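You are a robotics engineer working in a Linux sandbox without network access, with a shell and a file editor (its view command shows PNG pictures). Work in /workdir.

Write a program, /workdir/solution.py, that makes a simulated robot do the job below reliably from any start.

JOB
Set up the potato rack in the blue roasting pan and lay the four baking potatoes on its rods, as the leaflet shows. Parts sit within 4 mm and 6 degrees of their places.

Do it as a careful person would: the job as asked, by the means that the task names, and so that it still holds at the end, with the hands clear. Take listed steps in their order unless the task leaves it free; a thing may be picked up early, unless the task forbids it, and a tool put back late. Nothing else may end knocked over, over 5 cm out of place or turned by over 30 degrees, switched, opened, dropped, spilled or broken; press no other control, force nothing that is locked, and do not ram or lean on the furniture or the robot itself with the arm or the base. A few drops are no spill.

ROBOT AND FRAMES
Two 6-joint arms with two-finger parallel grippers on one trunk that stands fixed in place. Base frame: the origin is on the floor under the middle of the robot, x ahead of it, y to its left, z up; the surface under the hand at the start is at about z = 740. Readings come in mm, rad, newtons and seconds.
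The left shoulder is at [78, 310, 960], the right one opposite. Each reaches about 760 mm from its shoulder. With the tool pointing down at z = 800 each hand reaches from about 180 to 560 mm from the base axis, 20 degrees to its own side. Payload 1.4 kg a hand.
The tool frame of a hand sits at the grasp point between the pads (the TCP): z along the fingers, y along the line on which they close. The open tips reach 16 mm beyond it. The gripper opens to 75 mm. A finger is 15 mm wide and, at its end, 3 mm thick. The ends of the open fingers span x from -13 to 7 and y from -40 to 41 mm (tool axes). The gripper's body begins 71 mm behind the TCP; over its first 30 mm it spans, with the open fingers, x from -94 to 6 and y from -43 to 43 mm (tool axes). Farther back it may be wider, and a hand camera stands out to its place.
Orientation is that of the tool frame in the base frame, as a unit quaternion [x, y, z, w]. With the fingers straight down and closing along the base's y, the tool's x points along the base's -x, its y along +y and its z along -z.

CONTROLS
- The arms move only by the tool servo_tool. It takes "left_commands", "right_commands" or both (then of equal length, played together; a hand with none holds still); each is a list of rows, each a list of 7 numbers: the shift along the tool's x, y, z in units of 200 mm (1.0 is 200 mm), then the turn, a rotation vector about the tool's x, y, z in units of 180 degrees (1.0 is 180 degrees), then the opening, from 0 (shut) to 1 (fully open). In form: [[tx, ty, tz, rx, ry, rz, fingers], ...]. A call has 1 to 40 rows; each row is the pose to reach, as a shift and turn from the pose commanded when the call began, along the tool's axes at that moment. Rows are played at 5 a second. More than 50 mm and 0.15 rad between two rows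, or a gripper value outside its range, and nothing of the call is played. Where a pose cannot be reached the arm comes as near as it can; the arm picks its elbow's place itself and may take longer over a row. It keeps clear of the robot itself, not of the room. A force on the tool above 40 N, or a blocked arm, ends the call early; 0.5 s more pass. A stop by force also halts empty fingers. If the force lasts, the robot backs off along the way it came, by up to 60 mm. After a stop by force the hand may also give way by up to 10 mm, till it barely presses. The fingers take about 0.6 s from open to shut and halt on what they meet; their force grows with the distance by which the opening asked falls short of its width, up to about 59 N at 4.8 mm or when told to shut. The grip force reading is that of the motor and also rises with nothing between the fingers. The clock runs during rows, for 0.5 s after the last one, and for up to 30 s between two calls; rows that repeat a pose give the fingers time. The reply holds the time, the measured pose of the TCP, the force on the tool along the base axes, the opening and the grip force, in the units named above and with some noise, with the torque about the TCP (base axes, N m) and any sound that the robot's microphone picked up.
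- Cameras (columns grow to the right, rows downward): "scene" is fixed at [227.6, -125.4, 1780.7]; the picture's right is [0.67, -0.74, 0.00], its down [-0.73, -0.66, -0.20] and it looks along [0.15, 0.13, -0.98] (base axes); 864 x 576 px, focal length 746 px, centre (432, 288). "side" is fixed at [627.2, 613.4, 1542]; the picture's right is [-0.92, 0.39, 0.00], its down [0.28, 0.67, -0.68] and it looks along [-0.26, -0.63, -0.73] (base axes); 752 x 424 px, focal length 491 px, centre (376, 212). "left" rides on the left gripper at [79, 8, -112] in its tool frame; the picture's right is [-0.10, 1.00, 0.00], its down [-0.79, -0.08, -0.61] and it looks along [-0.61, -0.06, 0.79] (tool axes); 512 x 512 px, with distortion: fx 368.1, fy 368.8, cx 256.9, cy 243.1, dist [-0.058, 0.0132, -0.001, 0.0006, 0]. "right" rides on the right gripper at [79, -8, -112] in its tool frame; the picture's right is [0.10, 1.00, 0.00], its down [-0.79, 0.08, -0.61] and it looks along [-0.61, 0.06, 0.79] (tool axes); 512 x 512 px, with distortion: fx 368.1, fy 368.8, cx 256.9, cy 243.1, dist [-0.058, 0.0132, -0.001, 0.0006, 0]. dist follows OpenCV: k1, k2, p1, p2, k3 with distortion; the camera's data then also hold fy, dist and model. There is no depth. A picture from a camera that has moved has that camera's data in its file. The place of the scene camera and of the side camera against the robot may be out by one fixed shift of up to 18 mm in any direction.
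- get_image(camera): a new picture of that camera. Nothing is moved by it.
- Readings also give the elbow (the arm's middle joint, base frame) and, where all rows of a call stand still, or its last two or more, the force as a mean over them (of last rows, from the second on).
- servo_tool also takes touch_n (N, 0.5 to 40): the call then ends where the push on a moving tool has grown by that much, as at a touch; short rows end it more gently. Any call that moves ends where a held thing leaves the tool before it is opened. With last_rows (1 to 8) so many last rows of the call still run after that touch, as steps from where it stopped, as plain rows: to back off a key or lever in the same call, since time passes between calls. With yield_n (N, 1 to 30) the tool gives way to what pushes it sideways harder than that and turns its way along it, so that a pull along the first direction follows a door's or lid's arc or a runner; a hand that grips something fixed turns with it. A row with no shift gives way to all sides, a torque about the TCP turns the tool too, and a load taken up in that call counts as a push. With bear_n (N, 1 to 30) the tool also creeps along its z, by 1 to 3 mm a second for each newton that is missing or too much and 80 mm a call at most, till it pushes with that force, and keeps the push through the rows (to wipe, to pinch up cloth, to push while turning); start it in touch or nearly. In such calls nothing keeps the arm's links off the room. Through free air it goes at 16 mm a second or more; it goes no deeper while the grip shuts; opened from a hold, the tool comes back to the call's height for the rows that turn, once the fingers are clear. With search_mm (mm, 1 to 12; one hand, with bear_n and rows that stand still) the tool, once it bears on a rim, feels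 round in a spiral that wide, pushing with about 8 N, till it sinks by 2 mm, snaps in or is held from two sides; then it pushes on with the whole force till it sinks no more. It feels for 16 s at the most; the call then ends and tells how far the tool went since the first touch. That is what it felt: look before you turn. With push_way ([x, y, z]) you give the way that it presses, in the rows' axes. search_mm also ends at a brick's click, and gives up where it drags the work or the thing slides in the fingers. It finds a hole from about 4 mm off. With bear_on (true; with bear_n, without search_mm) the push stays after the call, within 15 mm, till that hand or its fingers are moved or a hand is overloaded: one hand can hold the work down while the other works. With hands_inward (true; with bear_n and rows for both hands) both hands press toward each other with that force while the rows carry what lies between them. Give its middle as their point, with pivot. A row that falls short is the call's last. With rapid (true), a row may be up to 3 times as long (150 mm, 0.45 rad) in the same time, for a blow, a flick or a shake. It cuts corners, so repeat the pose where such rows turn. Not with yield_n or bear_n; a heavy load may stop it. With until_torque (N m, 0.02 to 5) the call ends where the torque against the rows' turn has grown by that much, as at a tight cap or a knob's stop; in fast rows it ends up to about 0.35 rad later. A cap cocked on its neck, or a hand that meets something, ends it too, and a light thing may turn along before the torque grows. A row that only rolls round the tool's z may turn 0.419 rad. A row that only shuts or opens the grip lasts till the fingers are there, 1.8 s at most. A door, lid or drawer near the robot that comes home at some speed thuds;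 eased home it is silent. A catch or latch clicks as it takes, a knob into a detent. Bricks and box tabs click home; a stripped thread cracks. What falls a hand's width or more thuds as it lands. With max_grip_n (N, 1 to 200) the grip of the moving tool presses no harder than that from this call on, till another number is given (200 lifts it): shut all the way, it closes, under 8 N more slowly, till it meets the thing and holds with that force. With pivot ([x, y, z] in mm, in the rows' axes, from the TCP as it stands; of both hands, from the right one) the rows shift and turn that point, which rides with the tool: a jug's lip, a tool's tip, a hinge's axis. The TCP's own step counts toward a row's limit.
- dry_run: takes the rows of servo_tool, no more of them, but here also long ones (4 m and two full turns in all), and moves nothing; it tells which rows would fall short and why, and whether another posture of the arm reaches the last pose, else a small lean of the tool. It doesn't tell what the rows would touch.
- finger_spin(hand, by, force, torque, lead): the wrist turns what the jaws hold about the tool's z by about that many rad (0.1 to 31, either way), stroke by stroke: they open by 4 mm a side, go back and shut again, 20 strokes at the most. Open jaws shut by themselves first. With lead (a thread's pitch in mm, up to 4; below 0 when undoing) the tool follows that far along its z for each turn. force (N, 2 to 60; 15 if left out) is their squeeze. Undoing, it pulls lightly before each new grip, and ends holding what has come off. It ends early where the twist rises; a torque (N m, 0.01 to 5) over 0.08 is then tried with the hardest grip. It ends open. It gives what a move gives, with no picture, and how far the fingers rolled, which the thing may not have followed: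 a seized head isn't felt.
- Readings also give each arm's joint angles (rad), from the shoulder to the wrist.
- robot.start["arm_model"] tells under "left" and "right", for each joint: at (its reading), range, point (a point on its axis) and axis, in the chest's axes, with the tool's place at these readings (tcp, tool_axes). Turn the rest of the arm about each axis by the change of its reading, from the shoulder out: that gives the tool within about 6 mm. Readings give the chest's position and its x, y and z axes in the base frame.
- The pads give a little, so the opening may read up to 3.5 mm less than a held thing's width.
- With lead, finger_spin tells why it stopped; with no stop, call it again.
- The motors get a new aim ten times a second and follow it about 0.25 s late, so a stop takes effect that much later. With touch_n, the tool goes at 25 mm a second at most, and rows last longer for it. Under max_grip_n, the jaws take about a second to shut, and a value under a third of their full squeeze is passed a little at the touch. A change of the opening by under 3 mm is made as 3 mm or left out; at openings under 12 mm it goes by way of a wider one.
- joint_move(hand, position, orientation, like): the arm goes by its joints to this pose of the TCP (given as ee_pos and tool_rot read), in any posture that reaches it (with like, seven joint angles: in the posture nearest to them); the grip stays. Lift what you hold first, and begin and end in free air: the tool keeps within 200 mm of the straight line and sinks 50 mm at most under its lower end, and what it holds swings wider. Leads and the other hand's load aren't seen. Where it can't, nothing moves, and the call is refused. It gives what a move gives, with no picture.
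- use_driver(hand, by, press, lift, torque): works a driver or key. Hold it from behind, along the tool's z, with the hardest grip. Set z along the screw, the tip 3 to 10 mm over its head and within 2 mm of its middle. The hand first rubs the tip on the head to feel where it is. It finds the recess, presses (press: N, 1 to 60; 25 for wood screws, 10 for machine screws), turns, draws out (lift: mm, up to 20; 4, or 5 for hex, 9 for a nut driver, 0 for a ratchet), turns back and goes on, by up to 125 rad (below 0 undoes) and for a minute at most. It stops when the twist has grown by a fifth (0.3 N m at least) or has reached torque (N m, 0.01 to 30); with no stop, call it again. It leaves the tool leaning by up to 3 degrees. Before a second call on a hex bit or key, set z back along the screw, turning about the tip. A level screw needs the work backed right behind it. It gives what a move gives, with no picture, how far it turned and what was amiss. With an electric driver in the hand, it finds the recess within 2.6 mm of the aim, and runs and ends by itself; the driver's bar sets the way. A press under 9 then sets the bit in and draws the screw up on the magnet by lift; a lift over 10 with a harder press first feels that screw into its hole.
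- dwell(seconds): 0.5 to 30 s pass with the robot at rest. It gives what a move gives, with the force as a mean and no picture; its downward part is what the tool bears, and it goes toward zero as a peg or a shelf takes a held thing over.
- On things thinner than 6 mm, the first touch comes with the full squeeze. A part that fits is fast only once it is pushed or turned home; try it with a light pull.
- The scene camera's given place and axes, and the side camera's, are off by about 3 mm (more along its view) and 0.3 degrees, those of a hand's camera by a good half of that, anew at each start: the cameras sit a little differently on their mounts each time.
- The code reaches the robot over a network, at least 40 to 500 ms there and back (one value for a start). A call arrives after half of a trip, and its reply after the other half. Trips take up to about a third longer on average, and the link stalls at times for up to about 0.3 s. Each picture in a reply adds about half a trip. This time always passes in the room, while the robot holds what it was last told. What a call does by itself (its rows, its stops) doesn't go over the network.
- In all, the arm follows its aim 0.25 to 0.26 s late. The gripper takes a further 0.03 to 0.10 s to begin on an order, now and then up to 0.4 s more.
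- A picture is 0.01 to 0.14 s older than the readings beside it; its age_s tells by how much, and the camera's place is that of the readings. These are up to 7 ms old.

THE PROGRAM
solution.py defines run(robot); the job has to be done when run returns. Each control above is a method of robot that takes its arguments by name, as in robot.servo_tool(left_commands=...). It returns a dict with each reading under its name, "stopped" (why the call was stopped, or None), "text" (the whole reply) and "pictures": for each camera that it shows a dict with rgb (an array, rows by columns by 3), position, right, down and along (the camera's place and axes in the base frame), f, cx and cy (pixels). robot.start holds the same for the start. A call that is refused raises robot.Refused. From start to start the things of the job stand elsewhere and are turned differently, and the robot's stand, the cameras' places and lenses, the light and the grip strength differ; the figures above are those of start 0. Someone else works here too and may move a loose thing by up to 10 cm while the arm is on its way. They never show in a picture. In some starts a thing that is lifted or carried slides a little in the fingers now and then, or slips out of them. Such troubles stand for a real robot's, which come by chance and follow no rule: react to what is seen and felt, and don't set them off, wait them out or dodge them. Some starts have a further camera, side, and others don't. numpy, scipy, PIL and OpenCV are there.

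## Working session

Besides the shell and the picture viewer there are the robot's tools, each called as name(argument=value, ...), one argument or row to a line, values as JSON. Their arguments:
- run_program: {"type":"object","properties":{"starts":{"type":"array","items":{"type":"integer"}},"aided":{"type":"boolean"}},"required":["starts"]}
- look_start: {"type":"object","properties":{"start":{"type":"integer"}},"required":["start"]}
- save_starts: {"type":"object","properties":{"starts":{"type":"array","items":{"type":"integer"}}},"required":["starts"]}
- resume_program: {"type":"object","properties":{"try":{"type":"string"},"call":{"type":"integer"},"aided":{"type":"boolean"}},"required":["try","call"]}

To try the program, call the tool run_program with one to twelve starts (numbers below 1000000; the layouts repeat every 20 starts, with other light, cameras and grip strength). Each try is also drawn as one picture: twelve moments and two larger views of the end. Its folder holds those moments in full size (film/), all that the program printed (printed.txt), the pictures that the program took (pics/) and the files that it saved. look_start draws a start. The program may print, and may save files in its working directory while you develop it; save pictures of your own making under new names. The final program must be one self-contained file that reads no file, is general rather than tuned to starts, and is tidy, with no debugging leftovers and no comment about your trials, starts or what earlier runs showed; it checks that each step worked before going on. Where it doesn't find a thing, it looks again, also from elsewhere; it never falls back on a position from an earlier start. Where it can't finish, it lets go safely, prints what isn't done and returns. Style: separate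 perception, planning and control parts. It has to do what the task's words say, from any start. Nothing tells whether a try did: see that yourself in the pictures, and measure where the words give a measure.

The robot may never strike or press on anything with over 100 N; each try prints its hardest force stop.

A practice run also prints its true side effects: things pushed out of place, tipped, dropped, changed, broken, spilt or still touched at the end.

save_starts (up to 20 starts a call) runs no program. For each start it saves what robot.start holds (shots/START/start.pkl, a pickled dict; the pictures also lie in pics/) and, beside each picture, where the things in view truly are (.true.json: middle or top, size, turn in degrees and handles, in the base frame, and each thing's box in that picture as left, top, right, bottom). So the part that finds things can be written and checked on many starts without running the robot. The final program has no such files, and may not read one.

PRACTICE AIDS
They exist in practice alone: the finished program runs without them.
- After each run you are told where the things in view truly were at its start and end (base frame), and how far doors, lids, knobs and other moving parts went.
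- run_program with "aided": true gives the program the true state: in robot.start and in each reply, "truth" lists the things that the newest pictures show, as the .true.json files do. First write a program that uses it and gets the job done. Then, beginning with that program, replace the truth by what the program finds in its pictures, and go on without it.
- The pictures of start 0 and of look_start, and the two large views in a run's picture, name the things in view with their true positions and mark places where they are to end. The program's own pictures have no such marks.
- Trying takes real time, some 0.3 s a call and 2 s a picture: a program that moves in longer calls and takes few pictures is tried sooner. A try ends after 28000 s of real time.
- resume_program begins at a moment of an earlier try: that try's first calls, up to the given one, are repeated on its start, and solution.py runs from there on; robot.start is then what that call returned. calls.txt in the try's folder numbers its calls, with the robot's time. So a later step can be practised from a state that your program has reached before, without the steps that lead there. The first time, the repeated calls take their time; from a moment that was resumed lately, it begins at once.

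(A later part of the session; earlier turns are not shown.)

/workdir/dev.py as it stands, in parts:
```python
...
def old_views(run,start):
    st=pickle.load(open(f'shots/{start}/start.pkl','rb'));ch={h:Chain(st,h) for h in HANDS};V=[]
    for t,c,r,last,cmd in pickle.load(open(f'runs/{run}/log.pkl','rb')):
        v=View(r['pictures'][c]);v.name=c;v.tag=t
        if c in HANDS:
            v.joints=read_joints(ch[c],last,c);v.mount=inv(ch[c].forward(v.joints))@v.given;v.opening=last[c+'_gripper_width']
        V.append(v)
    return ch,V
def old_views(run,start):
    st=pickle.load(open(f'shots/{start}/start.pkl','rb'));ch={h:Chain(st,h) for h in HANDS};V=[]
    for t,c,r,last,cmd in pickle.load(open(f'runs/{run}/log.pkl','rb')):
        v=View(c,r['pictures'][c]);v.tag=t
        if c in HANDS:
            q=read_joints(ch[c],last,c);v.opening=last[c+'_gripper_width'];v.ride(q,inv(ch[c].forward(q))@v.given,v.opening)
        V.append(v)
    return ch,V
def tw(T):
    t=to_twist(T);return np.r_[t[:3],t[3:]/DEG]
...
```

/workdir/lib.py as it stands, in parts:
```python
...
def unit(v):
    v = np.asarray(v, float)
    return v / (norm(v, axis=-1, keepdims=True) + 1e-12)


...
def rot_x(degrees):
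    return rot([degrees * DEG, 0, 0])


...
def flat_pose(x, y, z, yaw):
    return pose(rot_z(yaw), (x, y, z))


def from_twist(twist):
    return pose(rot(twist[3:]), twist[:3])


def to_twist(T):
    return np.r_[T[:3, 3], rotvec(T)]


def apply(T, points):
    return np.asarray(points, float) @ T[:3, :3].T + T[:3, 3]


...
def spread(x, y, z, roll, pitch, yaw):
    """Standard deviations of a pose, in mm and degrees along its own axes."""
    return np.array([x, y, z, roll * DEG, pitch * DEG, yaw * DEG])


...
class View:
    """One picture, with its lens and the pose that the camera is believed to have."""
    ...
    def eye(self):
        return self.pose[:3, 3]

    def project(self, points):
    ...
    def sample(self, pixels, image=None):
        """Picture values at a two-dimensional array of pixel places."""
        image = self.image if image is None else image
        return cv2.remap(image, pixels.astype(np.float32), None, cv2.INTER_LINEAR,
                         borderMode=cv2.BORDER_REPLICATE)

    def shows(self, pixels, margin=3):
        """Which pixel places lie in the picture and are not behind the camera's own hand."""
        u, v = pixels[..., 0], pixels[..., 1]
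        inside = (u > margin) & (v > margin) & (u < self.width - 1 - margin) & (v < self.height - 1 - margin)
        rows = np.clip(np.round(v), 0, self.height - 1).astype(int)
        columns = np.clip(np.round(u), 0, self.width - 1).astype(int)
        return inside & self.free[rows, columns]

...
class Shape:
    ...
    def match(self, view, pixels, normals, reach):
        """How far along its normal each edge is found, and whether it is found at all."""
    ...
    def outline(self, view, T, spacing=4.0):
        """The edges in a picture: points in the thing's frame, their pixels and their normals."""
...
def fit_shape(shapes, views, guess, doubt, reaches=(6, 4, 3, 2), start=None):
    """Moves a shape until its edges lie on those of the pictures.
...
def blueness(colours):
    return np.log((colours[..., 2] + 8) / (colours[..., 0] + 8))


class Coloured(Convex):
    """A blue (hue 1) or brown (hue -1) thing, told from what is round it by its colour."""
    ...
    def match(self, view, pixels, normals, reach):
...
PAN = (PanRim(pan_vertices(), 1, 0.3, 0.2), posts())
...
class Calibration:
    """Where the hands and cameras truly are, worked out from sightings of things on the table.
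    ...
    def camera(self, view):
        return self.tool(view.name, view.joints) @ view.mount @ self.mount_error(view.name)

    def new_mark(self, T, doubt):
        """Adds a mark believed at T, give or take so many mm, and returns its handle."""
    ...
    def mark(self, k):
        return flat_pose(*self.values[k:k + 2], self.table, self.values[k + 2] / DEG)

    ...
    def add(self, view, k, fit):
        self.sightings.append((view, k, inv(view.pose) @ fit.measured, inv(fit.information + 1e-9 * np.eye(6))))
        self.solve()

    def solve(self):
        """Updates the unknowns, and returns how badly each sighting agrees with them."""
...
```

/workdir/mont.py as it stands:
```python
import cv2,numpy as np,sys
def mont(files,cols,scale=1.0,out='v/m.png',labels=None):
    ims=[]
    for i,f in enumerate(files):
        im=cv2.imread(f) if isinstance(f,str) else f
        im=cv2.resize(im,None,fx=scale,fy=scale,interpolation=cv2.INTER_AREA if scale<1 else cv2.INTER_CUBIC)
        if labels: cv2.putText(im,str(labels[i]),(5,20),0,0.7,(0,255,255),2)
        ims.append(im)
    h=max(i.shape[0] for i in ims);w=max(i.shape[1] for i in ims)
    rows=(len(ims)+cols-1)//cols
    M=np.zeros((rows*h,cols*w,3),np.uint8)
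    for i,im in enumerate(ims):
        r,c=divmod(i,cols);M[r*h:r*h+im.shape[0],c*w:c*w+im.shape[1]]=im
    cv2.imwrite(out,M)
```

View /workdir/v/a.png

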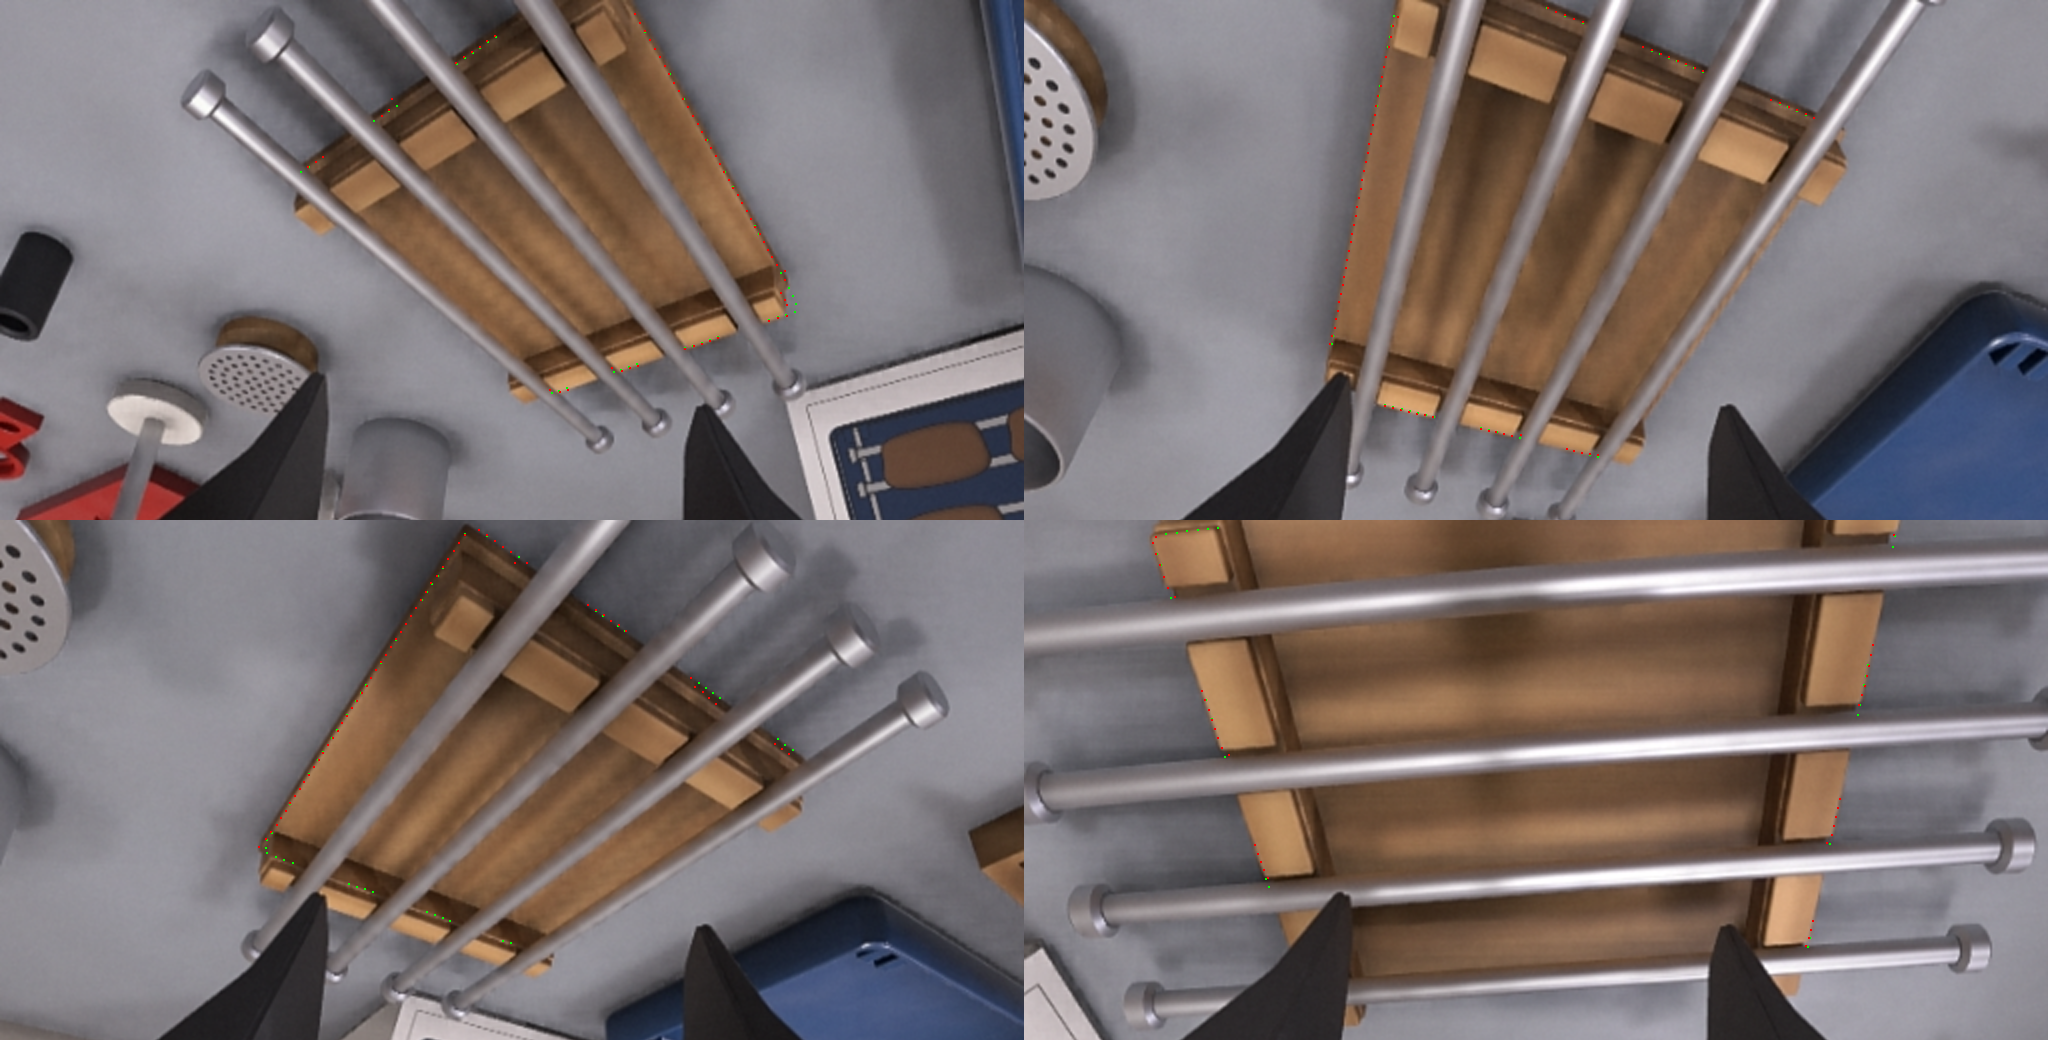

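View /workdir/v/b.png

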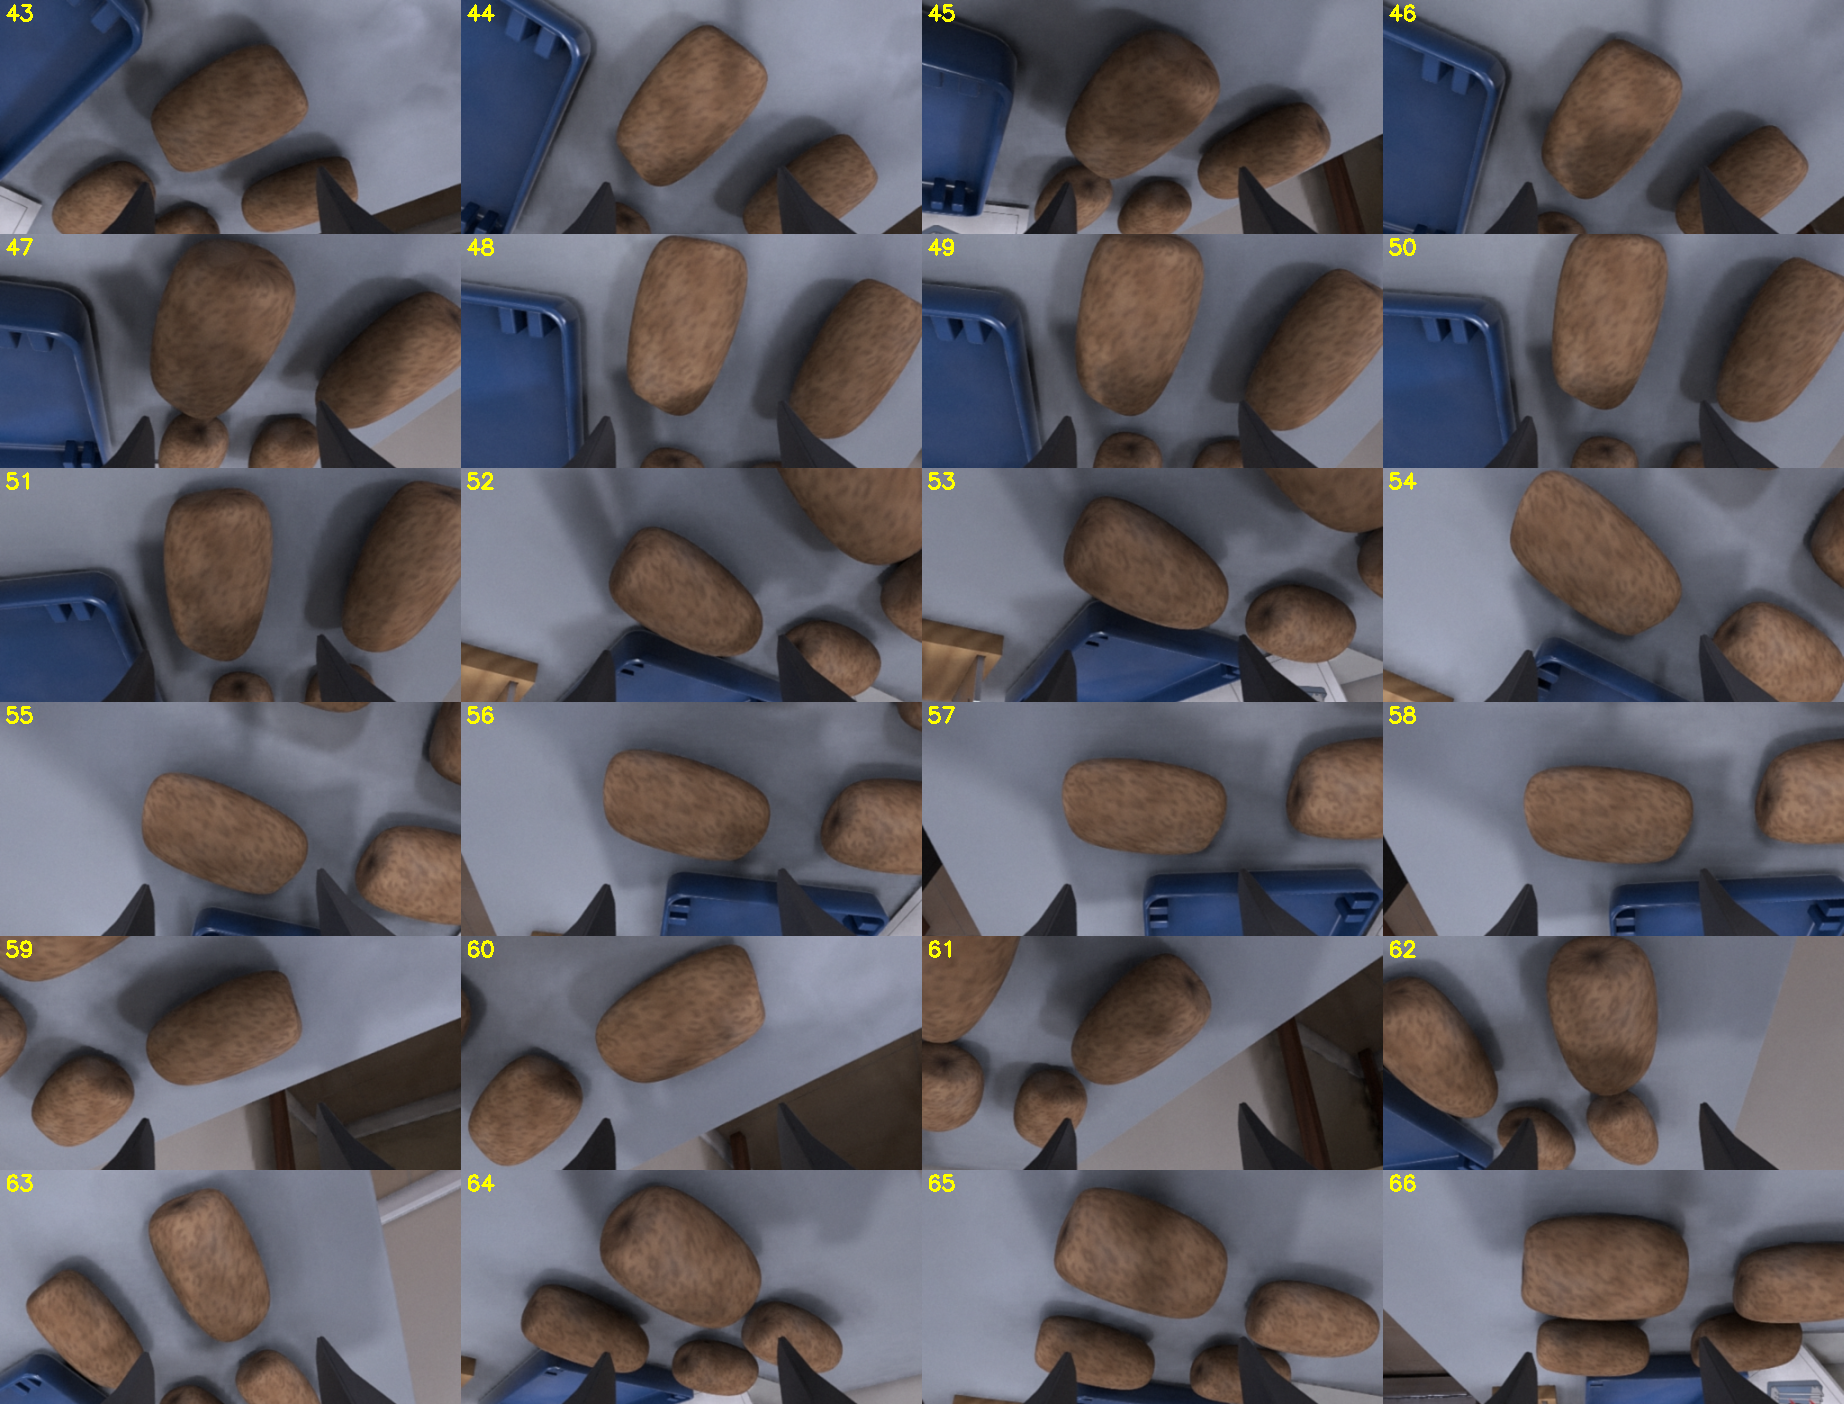

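```bash
cd /workdir; cat > m7.py <<'E'
from dev import *
ch,V=old_views('005_start16',16)
V0=pickle.load(open('v16b.pkl','rb'))
def sphere(n):
    k=np.arange(n)+0.5;z=1-2*k/n;a=k*np.pi*(3-5**.5);r=np.sqrt(1-z*z);return np.c_[z,r*np.cos(a),r*np.sin(a)]
PW=[(i,j,d-i-j) for d in (5,6) for i in range(d+1) for j in range(d+1-i)]
def mono(u): return np.stack([u[:,0]**i*u[:,1]**j*u[:,2]**k for i,j,k in PW],1)
S=np.array([44,27,21.]);U=sphere(1500);M=mono(U)
r0=1/((abs(U[:,0])**3+(U[:,1]**2+U[:,2]**2)**1.5)**(1/3))
c0=np.linalg.lstsq(M,r0,rcond=None)[0];c=c0.copy()
def shape(c): return (Coloured((M@c)[:,None]*U*S,-1,0.25,0.25),)
pots=[flat_pose(x,y,760,a) for x,y,a in ((434,190,-6),(436,288,175),(561,200,-178),(560,278,7))]
# calibration with pan views and potato marks
C=Calibration(ch);kp=C.new_mark(flat_pose(518,-1,740,1),0.4)
for i in range(33,43):
    v=V[i];v.pose=V0[i].pose;f=fit_shape(PAN,[v],C.mark(kp),spread(3,3,3,.5,.5,.5),(8,5,3,2));C.add(v,kp,f)
def blocked(v,k):
    v2=copy.copy(v);m=np.zeros(v.free.shape,np.uint8)
    for j,T in enumerate(pots):
        if j!=k: cv2.fillConvexPoly(m,cv2.convexHull(np.clip(v.project(apply(T,U*S*1.12)),-3000,3000).astype(np.int32)),1)
    v2.free=v.free&(m==0);return v2
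for i in range(43,67): V[i].pose=C.camera(V[i])
start={}
for it in range(6):
    sh=shape(c);A=M.T@M/len(M)/0.12**2*3+1e-6*np.eye(len(c));b=A@(c-c0);rs=[];off=[]
    for i in range(43,67):
        for k,T0 in enumerate(pots):
            v=blocked(V[i],k)
            if len(sh[0].outline(v,T0)[0])<35: continue
            sg=spread(2.5,2.5,2,.3,.3,.5)
            f=fit_shape(sh,[v],T0,sg,(12,8,5,4) if it<2 else (5,4,3),start=start.get((i,k)));T=f.pose;start[i,k]=T
            p,uv,n=sh[0].outline(v,T);o,ok=sh[0].match(v,uv,n,6 if it<2 else 3)
            if ok.sum()<20: continue
            p,uv,n,o=p[ok],uv[ok],n[ok],o[ok];off.append(tw(inv(T0)@T))
            Jp=np.array([((v.project(apply(T@from_twist(d),p))-uv)*n).sum(1)/d.sum() for d in np.diag([.01]*3+[1e-4]*3)]).T
            u=unit(p/S);Jg=mono(u)*((v.project(apply(T,p+0.001*u*S))-uv)*n).sum(1)[:,None]/0.001
            J=np.c_[Jp,Jg];R=-o;w=1/(1+(R/(3 if it<2 else 1))**2)*0.5;rs.append(o)
            H=J.T@(J*w[:,None]);g=J.T@(w*R);H[:6,:6]+=np.diag(sg**-2.);g[:6]+=to_twist(inv(T0)@T)/sg**2
            K=H[6:,:6]@inv(H[:6,:6]);A+=H[6:,6:]-K@H[:6,6:];b+=g[6:]-K@g[:6]
    c=c-np.linalg.solve(A,b);P=shape(c)[0].vertices
    print(it,len(rs),np.concatenate(rs).std().round(2),np.median(abs(np.concatenate(rs))).round(2),P.min(0),P.max(0),np.mean(off,0)[:3],np.std(off,0)[:3])
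pickle.dump((c,P),open('pot.pkl','wb'))
for a in range(-30,31,5):
    Q=P@rot_x(a);print(a,np.ptp(Q,axis=0),(Q.max(0)+Q.min(0))/2)
im=np.full((700,1500,3),255,np.uint8)
for j,(a,b_) in enumerate(((0,1),(0,2))):
    for p in P: cv2.circle(im,(int(400+7*p[a]),int(200+330*j-6*p[b_])),1,(0,0,0),-1)
for x,col in ((-25,(255,0,0)),(0,(0,0,0)),(25,(0,0,255))):
    for p in P[abs(P[:,0]-x)<4]: cv2.circle(im,(int(1150+10*p[1]),int(350-10*p[2])),2,col,-1)
cv2.imwrite('v/a.png',im)
E
python3 m7.py
```

```text
0 69 2.14 1.07 [-44.91 -26.89 -25.09] [44.46 26.59 21.7 ] [-0.96 -0.29 -1.11] [4.28 2.37 2.53]
1 69 1.02 0.46 [-44.19 -26.64 -24.1 ] [44.24 26.59 20.83] [ 0.01 -0.01 -1.23] [2.09 1.88 1.39]
2 69 0.92 0.39 [-44.32 -26.66 -23.82] [43.91 26.53 20.54] [-0.09 -0.   -0.46] [2.06 1.79 1.28]
3 69 0.91 0.37 [-44.37 -26.63 -23.85] [43.71 26.55 20.53] [ 0.04  0.03 -0.31] [2.03 1.79 1.27]
4 69 0.91 0.37 [-44.43 -26.65 -24.09] [43.57 26.55 20.5 ] [ 0.12  0.01 -0.3 ] [2.04 1.78 1.28]
5 69 0.91 0.37 [-44.47 -26.66 -23.93] [43.47 26.55 20.49] [ 0.19  0.02 -0.27] [2.05 1.78 1.27]
-30 [87.94 49.93 49.91] [-0.5   1.34 -1.77]
-25 [87.94 50.65 49.01] [-0.5   1.03 -1.75]
-20 [87.94 51.28 48.11] [-0.5   0.75 -1.74]
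-15 [87.94 51.87 47.14] [-0.5   0.5  -1.72]
-10 [87.94 52.4  46.16] [-0.5   0.3  -1.69]
-5 [87.94 52.86 45.21] [-0.5   0.11 -1.7 ]
0 [87.94 53.21 44.42] [-0.5  -0.05 -1.72]
5 [87.94 53.47 43.74] [-0.5  -0.26 -1.81]
10 [87.94 53.65 43.34] [-0.5  -0.46 -1.95]
15 [87.94 53.69 43.22] [-0.5  -0.67 -2.15]
20 [87.94 53.63 43.38] [-0.5  -0.9  -2.37]
25 [87.94 53.46 43.86] [-0.5  -1.11 -2.52]
30 [87.94 53.21 44.57] [-0.5  -1.31 -2.55]
```

View /workdir/v/a.png

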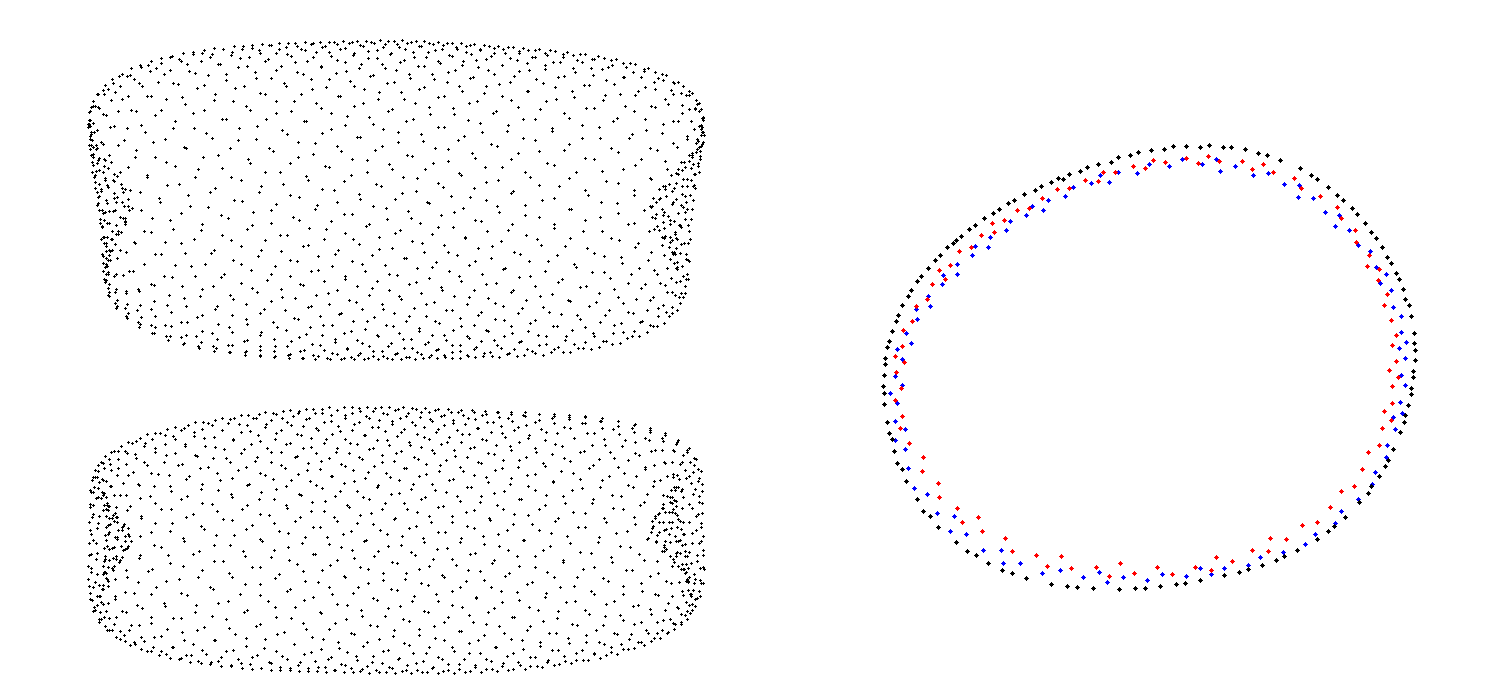

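```bash
cd /workdir
sed -n '/^def run/,$p' runs/004_start5/solution.py; cut -c1-170 runs/004_start5/printed.txt | head -150
```

```text
def run(robot):
    D=[]
    for h,sg in(('right',-1),('left',1)):
        A=Arm(robot,h)
        A.go(pose(DOWN,[400,sg*300,900]))
        T=pose(Ry(-30)@DOWN,[560,sg*130,850]);A.go(T,hold=3)
        q0=A.ok(T)
        seq=[.3,.6,.9,1.2,1.5,1.8,2.1,2.4,2.1,1.8,1.5,1.2,.9,.6,.3,0,-.3,-.6,-.9,-1.2,-1.2,-1.2,2,-2,0]
        for k,a in enumerate(seq):
            u=q0+np.radians(a)*np.array([1,-1,1,-1,1,1])
            r=A.play([A.ch.fk(u)],hold=0 if h=='left' else 1)
            q=joints(r,h);print(h,r['time'],a,np.round(np.degrees(q-q0)*np.array([1,-1,1,-1,1,1]),2),r[h+'_contact_force'],r[h+'_ft_torque'])
        r=robot.dwell(seconds=10);q=joints(r,h);print('dwell',np.round(np.degrees(q-q0)*np.array([1,-1,1,-1,1,1]),2))
        A.go(pose(DOWN,[300,sg*420,950]))
right 6.0 0.3 [ 0.02  0.88  0.75 -0.2  -0.26  0.06] [-1.7, -0.7, 0.6] [0.02, -0.01, -0.02]
right 7.1 0.6 [0.42 0.88 0.75 0.31 0.25 0.34] [0.6, -0.7, -0.1] [0.01, 0.03, 0.02]
right 8.1 0.9 [0.71 0.88 0.7  0.72 0.42 0.46] [1.8, 0.7, 0.7] [0.0, 0.05, 0.01]
right 9.1 1.2 [0.99 0.88 1.15 1.12 0.83 0.74] [1.3, 0.4, 0.1] [0.02, 0.0, -0.03]
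right 10.1 1.5 [1.22 0.88 1.15 1.12 1.05 0.97] [0.3, 0.5, -0.4] [-0.01, 0.02, 0.03]
right 11.1 1.8 [1.63 0.94 1.38 1.4  1.46 1.49] [1.7, 1.4, -0.2] [0.03, 0.0, 0.03]
right 12.1 2.1 [1.91 1.17 1.56 1.52 1.74 1.89] [3.6, 1.0, 0.4] [0.02, 0.04, -0.01]
right 13.1 2.4 [2.08 1.57 2.36 2.32 1.91 1.95] [3.6, 1.2, 0.1] [0.01, 0.04, 0.04]
right 14.1 2.1 [2.08 1.57 2.59 2.21 1.8  2.06] [-0.5, -0.1, -1.2] [-0.04, 0.04, 0.01]
right 15.2 1.8 [1.91 1.57 2.19 1.92 1.8  2.06] [0.2, 0.2, -1.2] [0.01, -0.02, -0.01]
right 16.2 1.5 [1.8  1.57 2.07 1.69 1.8  1.95] [-1.9, -0.6, -0.5] [0.01, -0.01, 0.0]
right 17.2 1.2 [1.68 1.57 2.07 1.69 1.74 1.49] [-1.9, 0.0, -0.8] [0.01, -0.01, -0.03]
right 18.2 0.9 [1.28 1.57 1.56 1.12 1.46 1.49] [-2.4, -0.5, -0.4] [0.02, -0.05, -0.04]
right 19.2 0.6 [0.94 1.46 1.56 1.12 0.83 1.09] [-3.4, -0.6, -0.4] [0.03, -0.03, -0.03]
right 20.2 0.3 [0.71 1.46 1.56 1.12 0.83 0.86] [-1.3, -0.3, -0.9] [0.0, 0.04, 0.0]
right 21.2 0 [0.31 0.88 0.87 0.6  0.31 0.34] [-2.3, -0.2, -0.6] [0.01, 0.0, -0.06]
right 22.2 -0.3 [ 0.14  0.37  0.18 -0.09  0.14  0.29] [-4.5, -1.4, 0.1] [-0.03, -0.01, -0.03]
right 23.2 -0.6 [-0.27  0.37  0.18 -0.09 -0.26 -0.23] [0.3, 0.4, 0.4] [0.0, 0.03, -0.02]
right 24.3 -0.9 [-0.61 -0.03 -0.05 -0.37 -0.66 -0.63] [-2.9, -0.4, -0.4] [-0.02, -0.03, -0.05]
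right 25.3 -1.2 [-0.78 -0.03 -0.05 -0.37 -0.78 -0.86] [-0.4, 0.1, 0.3] [-0.01, -0.01, -0.01]
right 26.3 -1.2 [-0.78 -0.03 -0.05 -0.37 -0.78 -0.86] [-0.6, 1.1, 0.4] [-0.04, 0.01, -0.01]
right 27.3 -1.2 [-0.9  -0.03 -0.05 -0.37 -0.78 -0.86] [0.0, -0.2, 0.9] [0.01, -0.03, -0.04]
right 28.3 2 [1.8  0.88 1.96 1.52 1.63 1.55] [1.4, -0.1, -1.3] [0.04, 0.0, 0.02]
right 29.3 -2 [-1.7  -0.66 -0.51 -0.77 -1.58 -1.32] [-3.3, -0.9, -0.5] [0.01, 0.01, -0.01]
right 30.3 0 [-0.27 -0.66 -0.45 -0.2  -0.15 -0.23] [2.2, 0.7, -0.3] [0.02, -0.01, -0.01]
dwell [-0.21 -0.66 -0.11 -0.2  -0.15 -0.23]
left 50.2 0.3 [ 0.14  0.87  0.67  0.41  0.02 -0.11] [-4.1, 1.8, -0.6] [-0.01, -0.03, -0.02]
left 51.0 0.6 [0.32 0.87 0.73 0.41 0.02 0.35] [-0.3, 1.2, -0.1] [0.03, 0.04, -0.07]
left 51.8 0.9 [0.6  0.93 0.73 0.59 0.42 0.7 ] [3.4, -0.7, 0.6] [-0.01, 0.08, -0.01]
left 52.6 1.2 [0.95 0.93 0.96 0.76 0.82 0.98] [3.2, -0.3, 0.7] [-0.01, 0.03, -0.03]
left 53.4 1.5 [1.12 0.93 1.13 1.1  0.82 0.98] [1.8, -0.7, 0.1] [-0.01, 0.02, -0.04]
left 54.2 1.8 [1.63 1.05 1.42 1.5  1.34 1.38] [2.8, -0.9, -0.7] [-0.01, 0.01, -0.08]
left 55.1 2.1 [1.92 1.05 1.42 1.5  1.8  1.79] [1.9, -0.6, 0.1] [-0.01, 0.0, -0.06]
left 55.9 2.4 [2.21 1.33 2.05 1.96 2.03 2.19] [2.4, -0.7, -0.7] [0.02, 0.03, -0.02]
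left 56.7 2.1 [2.03 1.33 2.05 1.96 1.91 2.07] [1.7, -1.2, -0.7] [0.02, -0.03, -0.03]
left 57.5 1.8 [1.92 1.33 2.16 1.96 1.91 2.07] [1.5, -1.2, 0.4] [0.0, 0.01, 0.02]
left 58.3 1.5 [1.81 1.33 2.05 1.67 1.74 1.67] [-0.2, -0.9, -0.8] [-0.01, -0.05, 0.04]
left 59.1 1.2 [1.52 1.33 2.05 1.79 1.74 1.38] [-0.1, 0.5, -0.1] [0.04, -0.01, 0.0]
left 60.0 0.9 [1.23 1.27 1.42 0.87 1.46 1.38] [-2.2, 0.3, -0.6] [0.04, -0.03, 0.0]
left 60.8 0.6 [0.83 1.27 1.36 0.87 0.94 0.87] [-2.6, -0.1, -0.1] [0.04, -0.02, 0.05]
left 61.6 0.3 [0.55 1.27 1.36 0.87 0.82 0.7 ] [-1.3, 0.3, 0.9] [0.01, 0.02, 0.02]
left 62.4 0 [0.32 1.16 1.36 0.76 0.65 0.18] [-2.6, -0.1, 0.8] [0.03, -0.02, 0.04]
left 63.2 -0.3 [ 0.03  0.76  0.96  0.41  0.25 -0.22] [-3.3, 0.5, -0.4] [-0.01, -0.02, 0.06]
left 64.0 -0.6 [-0.37  0.24  0.16 -0.33 -0.15 -0.33] [-4.6, 1.8, 0.4] [0.02, -0.01, 0.02]
left 64.8 -0.9 [-0.6   0.13  0.16 -0.22 -0.26 -0.45] [-1.5, 1.1, 0.6] [0.02, 0.01, 0.01]
left 65.6 -1.2 [-1.   -0.33 -0.36 -0.62 -0.78 -0.85] [-2.6, 1.2, 0.7] [-0.03, -0.03, 0.03]
left 66.5 -1.2 [-1.   -0.33 -0.36 -0.62 -0.78 -0.85] [-2.6, 1.8, 0.6] [-0.04, -0.01, 0.05]
left 67.3 -1.2 [-1.   -0.33 -0.36 -0.62 -0.78 -0.85] [-2.3, 1.1, -0.3] [0.04, 0.0, -0.01]
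left 68.1 2 [1.81 0.64 1.76 1.67 1.63 1.79] [3.1, -2.0, -0.4] [0.0, 0.03, -0.04]
left 68.9 -2 [-1.69 -0.44 -0.47 -0.9  -1.47 -1.65] [-1.8, 1.4, -0.3] [-0.04, -0.03, 0.03]
left 69.7 0 [-0.37 -0.33  0.04 -0.1  -0.49 -0.33] [3.5, -0.3, -0.5] [0.01, 0.02, -0.04]
dwell [-0.26 -0.33  0.16 -0.1  -0.49 -0.33]
```

```bash
cd /workdir; cat > m8.py <<'E'
from dev import *
ims=[]
for i in (0,1,2,4,5,7,9,11,13,14,15,18):
    st=pickle.load(open(f'shots/{i}/start.pkl','rb'));v=View('scene',st['pictures']['scene'])
    y,x=np.meshgrid(np.arange(560,-640,-2.5),np.arange(780,230,-2.5))
    uv=v.project(np.stack([x,y,np.full(x.shape,758.)],-1));im=v.sample(uv);ok=v.shows(uv)
    b=blueness(cv2.GaussianBlur(im,(0,0),0.8))
    m=np.stack([np.clip(b*300,0,255),np.clip((-b-0.6)*600,0,255),np.clip(-b*300,0,255)],-1)
    ims.append(np.vstack([im[:,:,::-1]*ok[...,None],m*ok[...,None]]).astype(np.uint8))
mont(ims,4,1,'v/a.png',(0,1,2,4,5,7,9,11,13,14,15,18))
E
python3 m8.py
```

```text
(no output)
```

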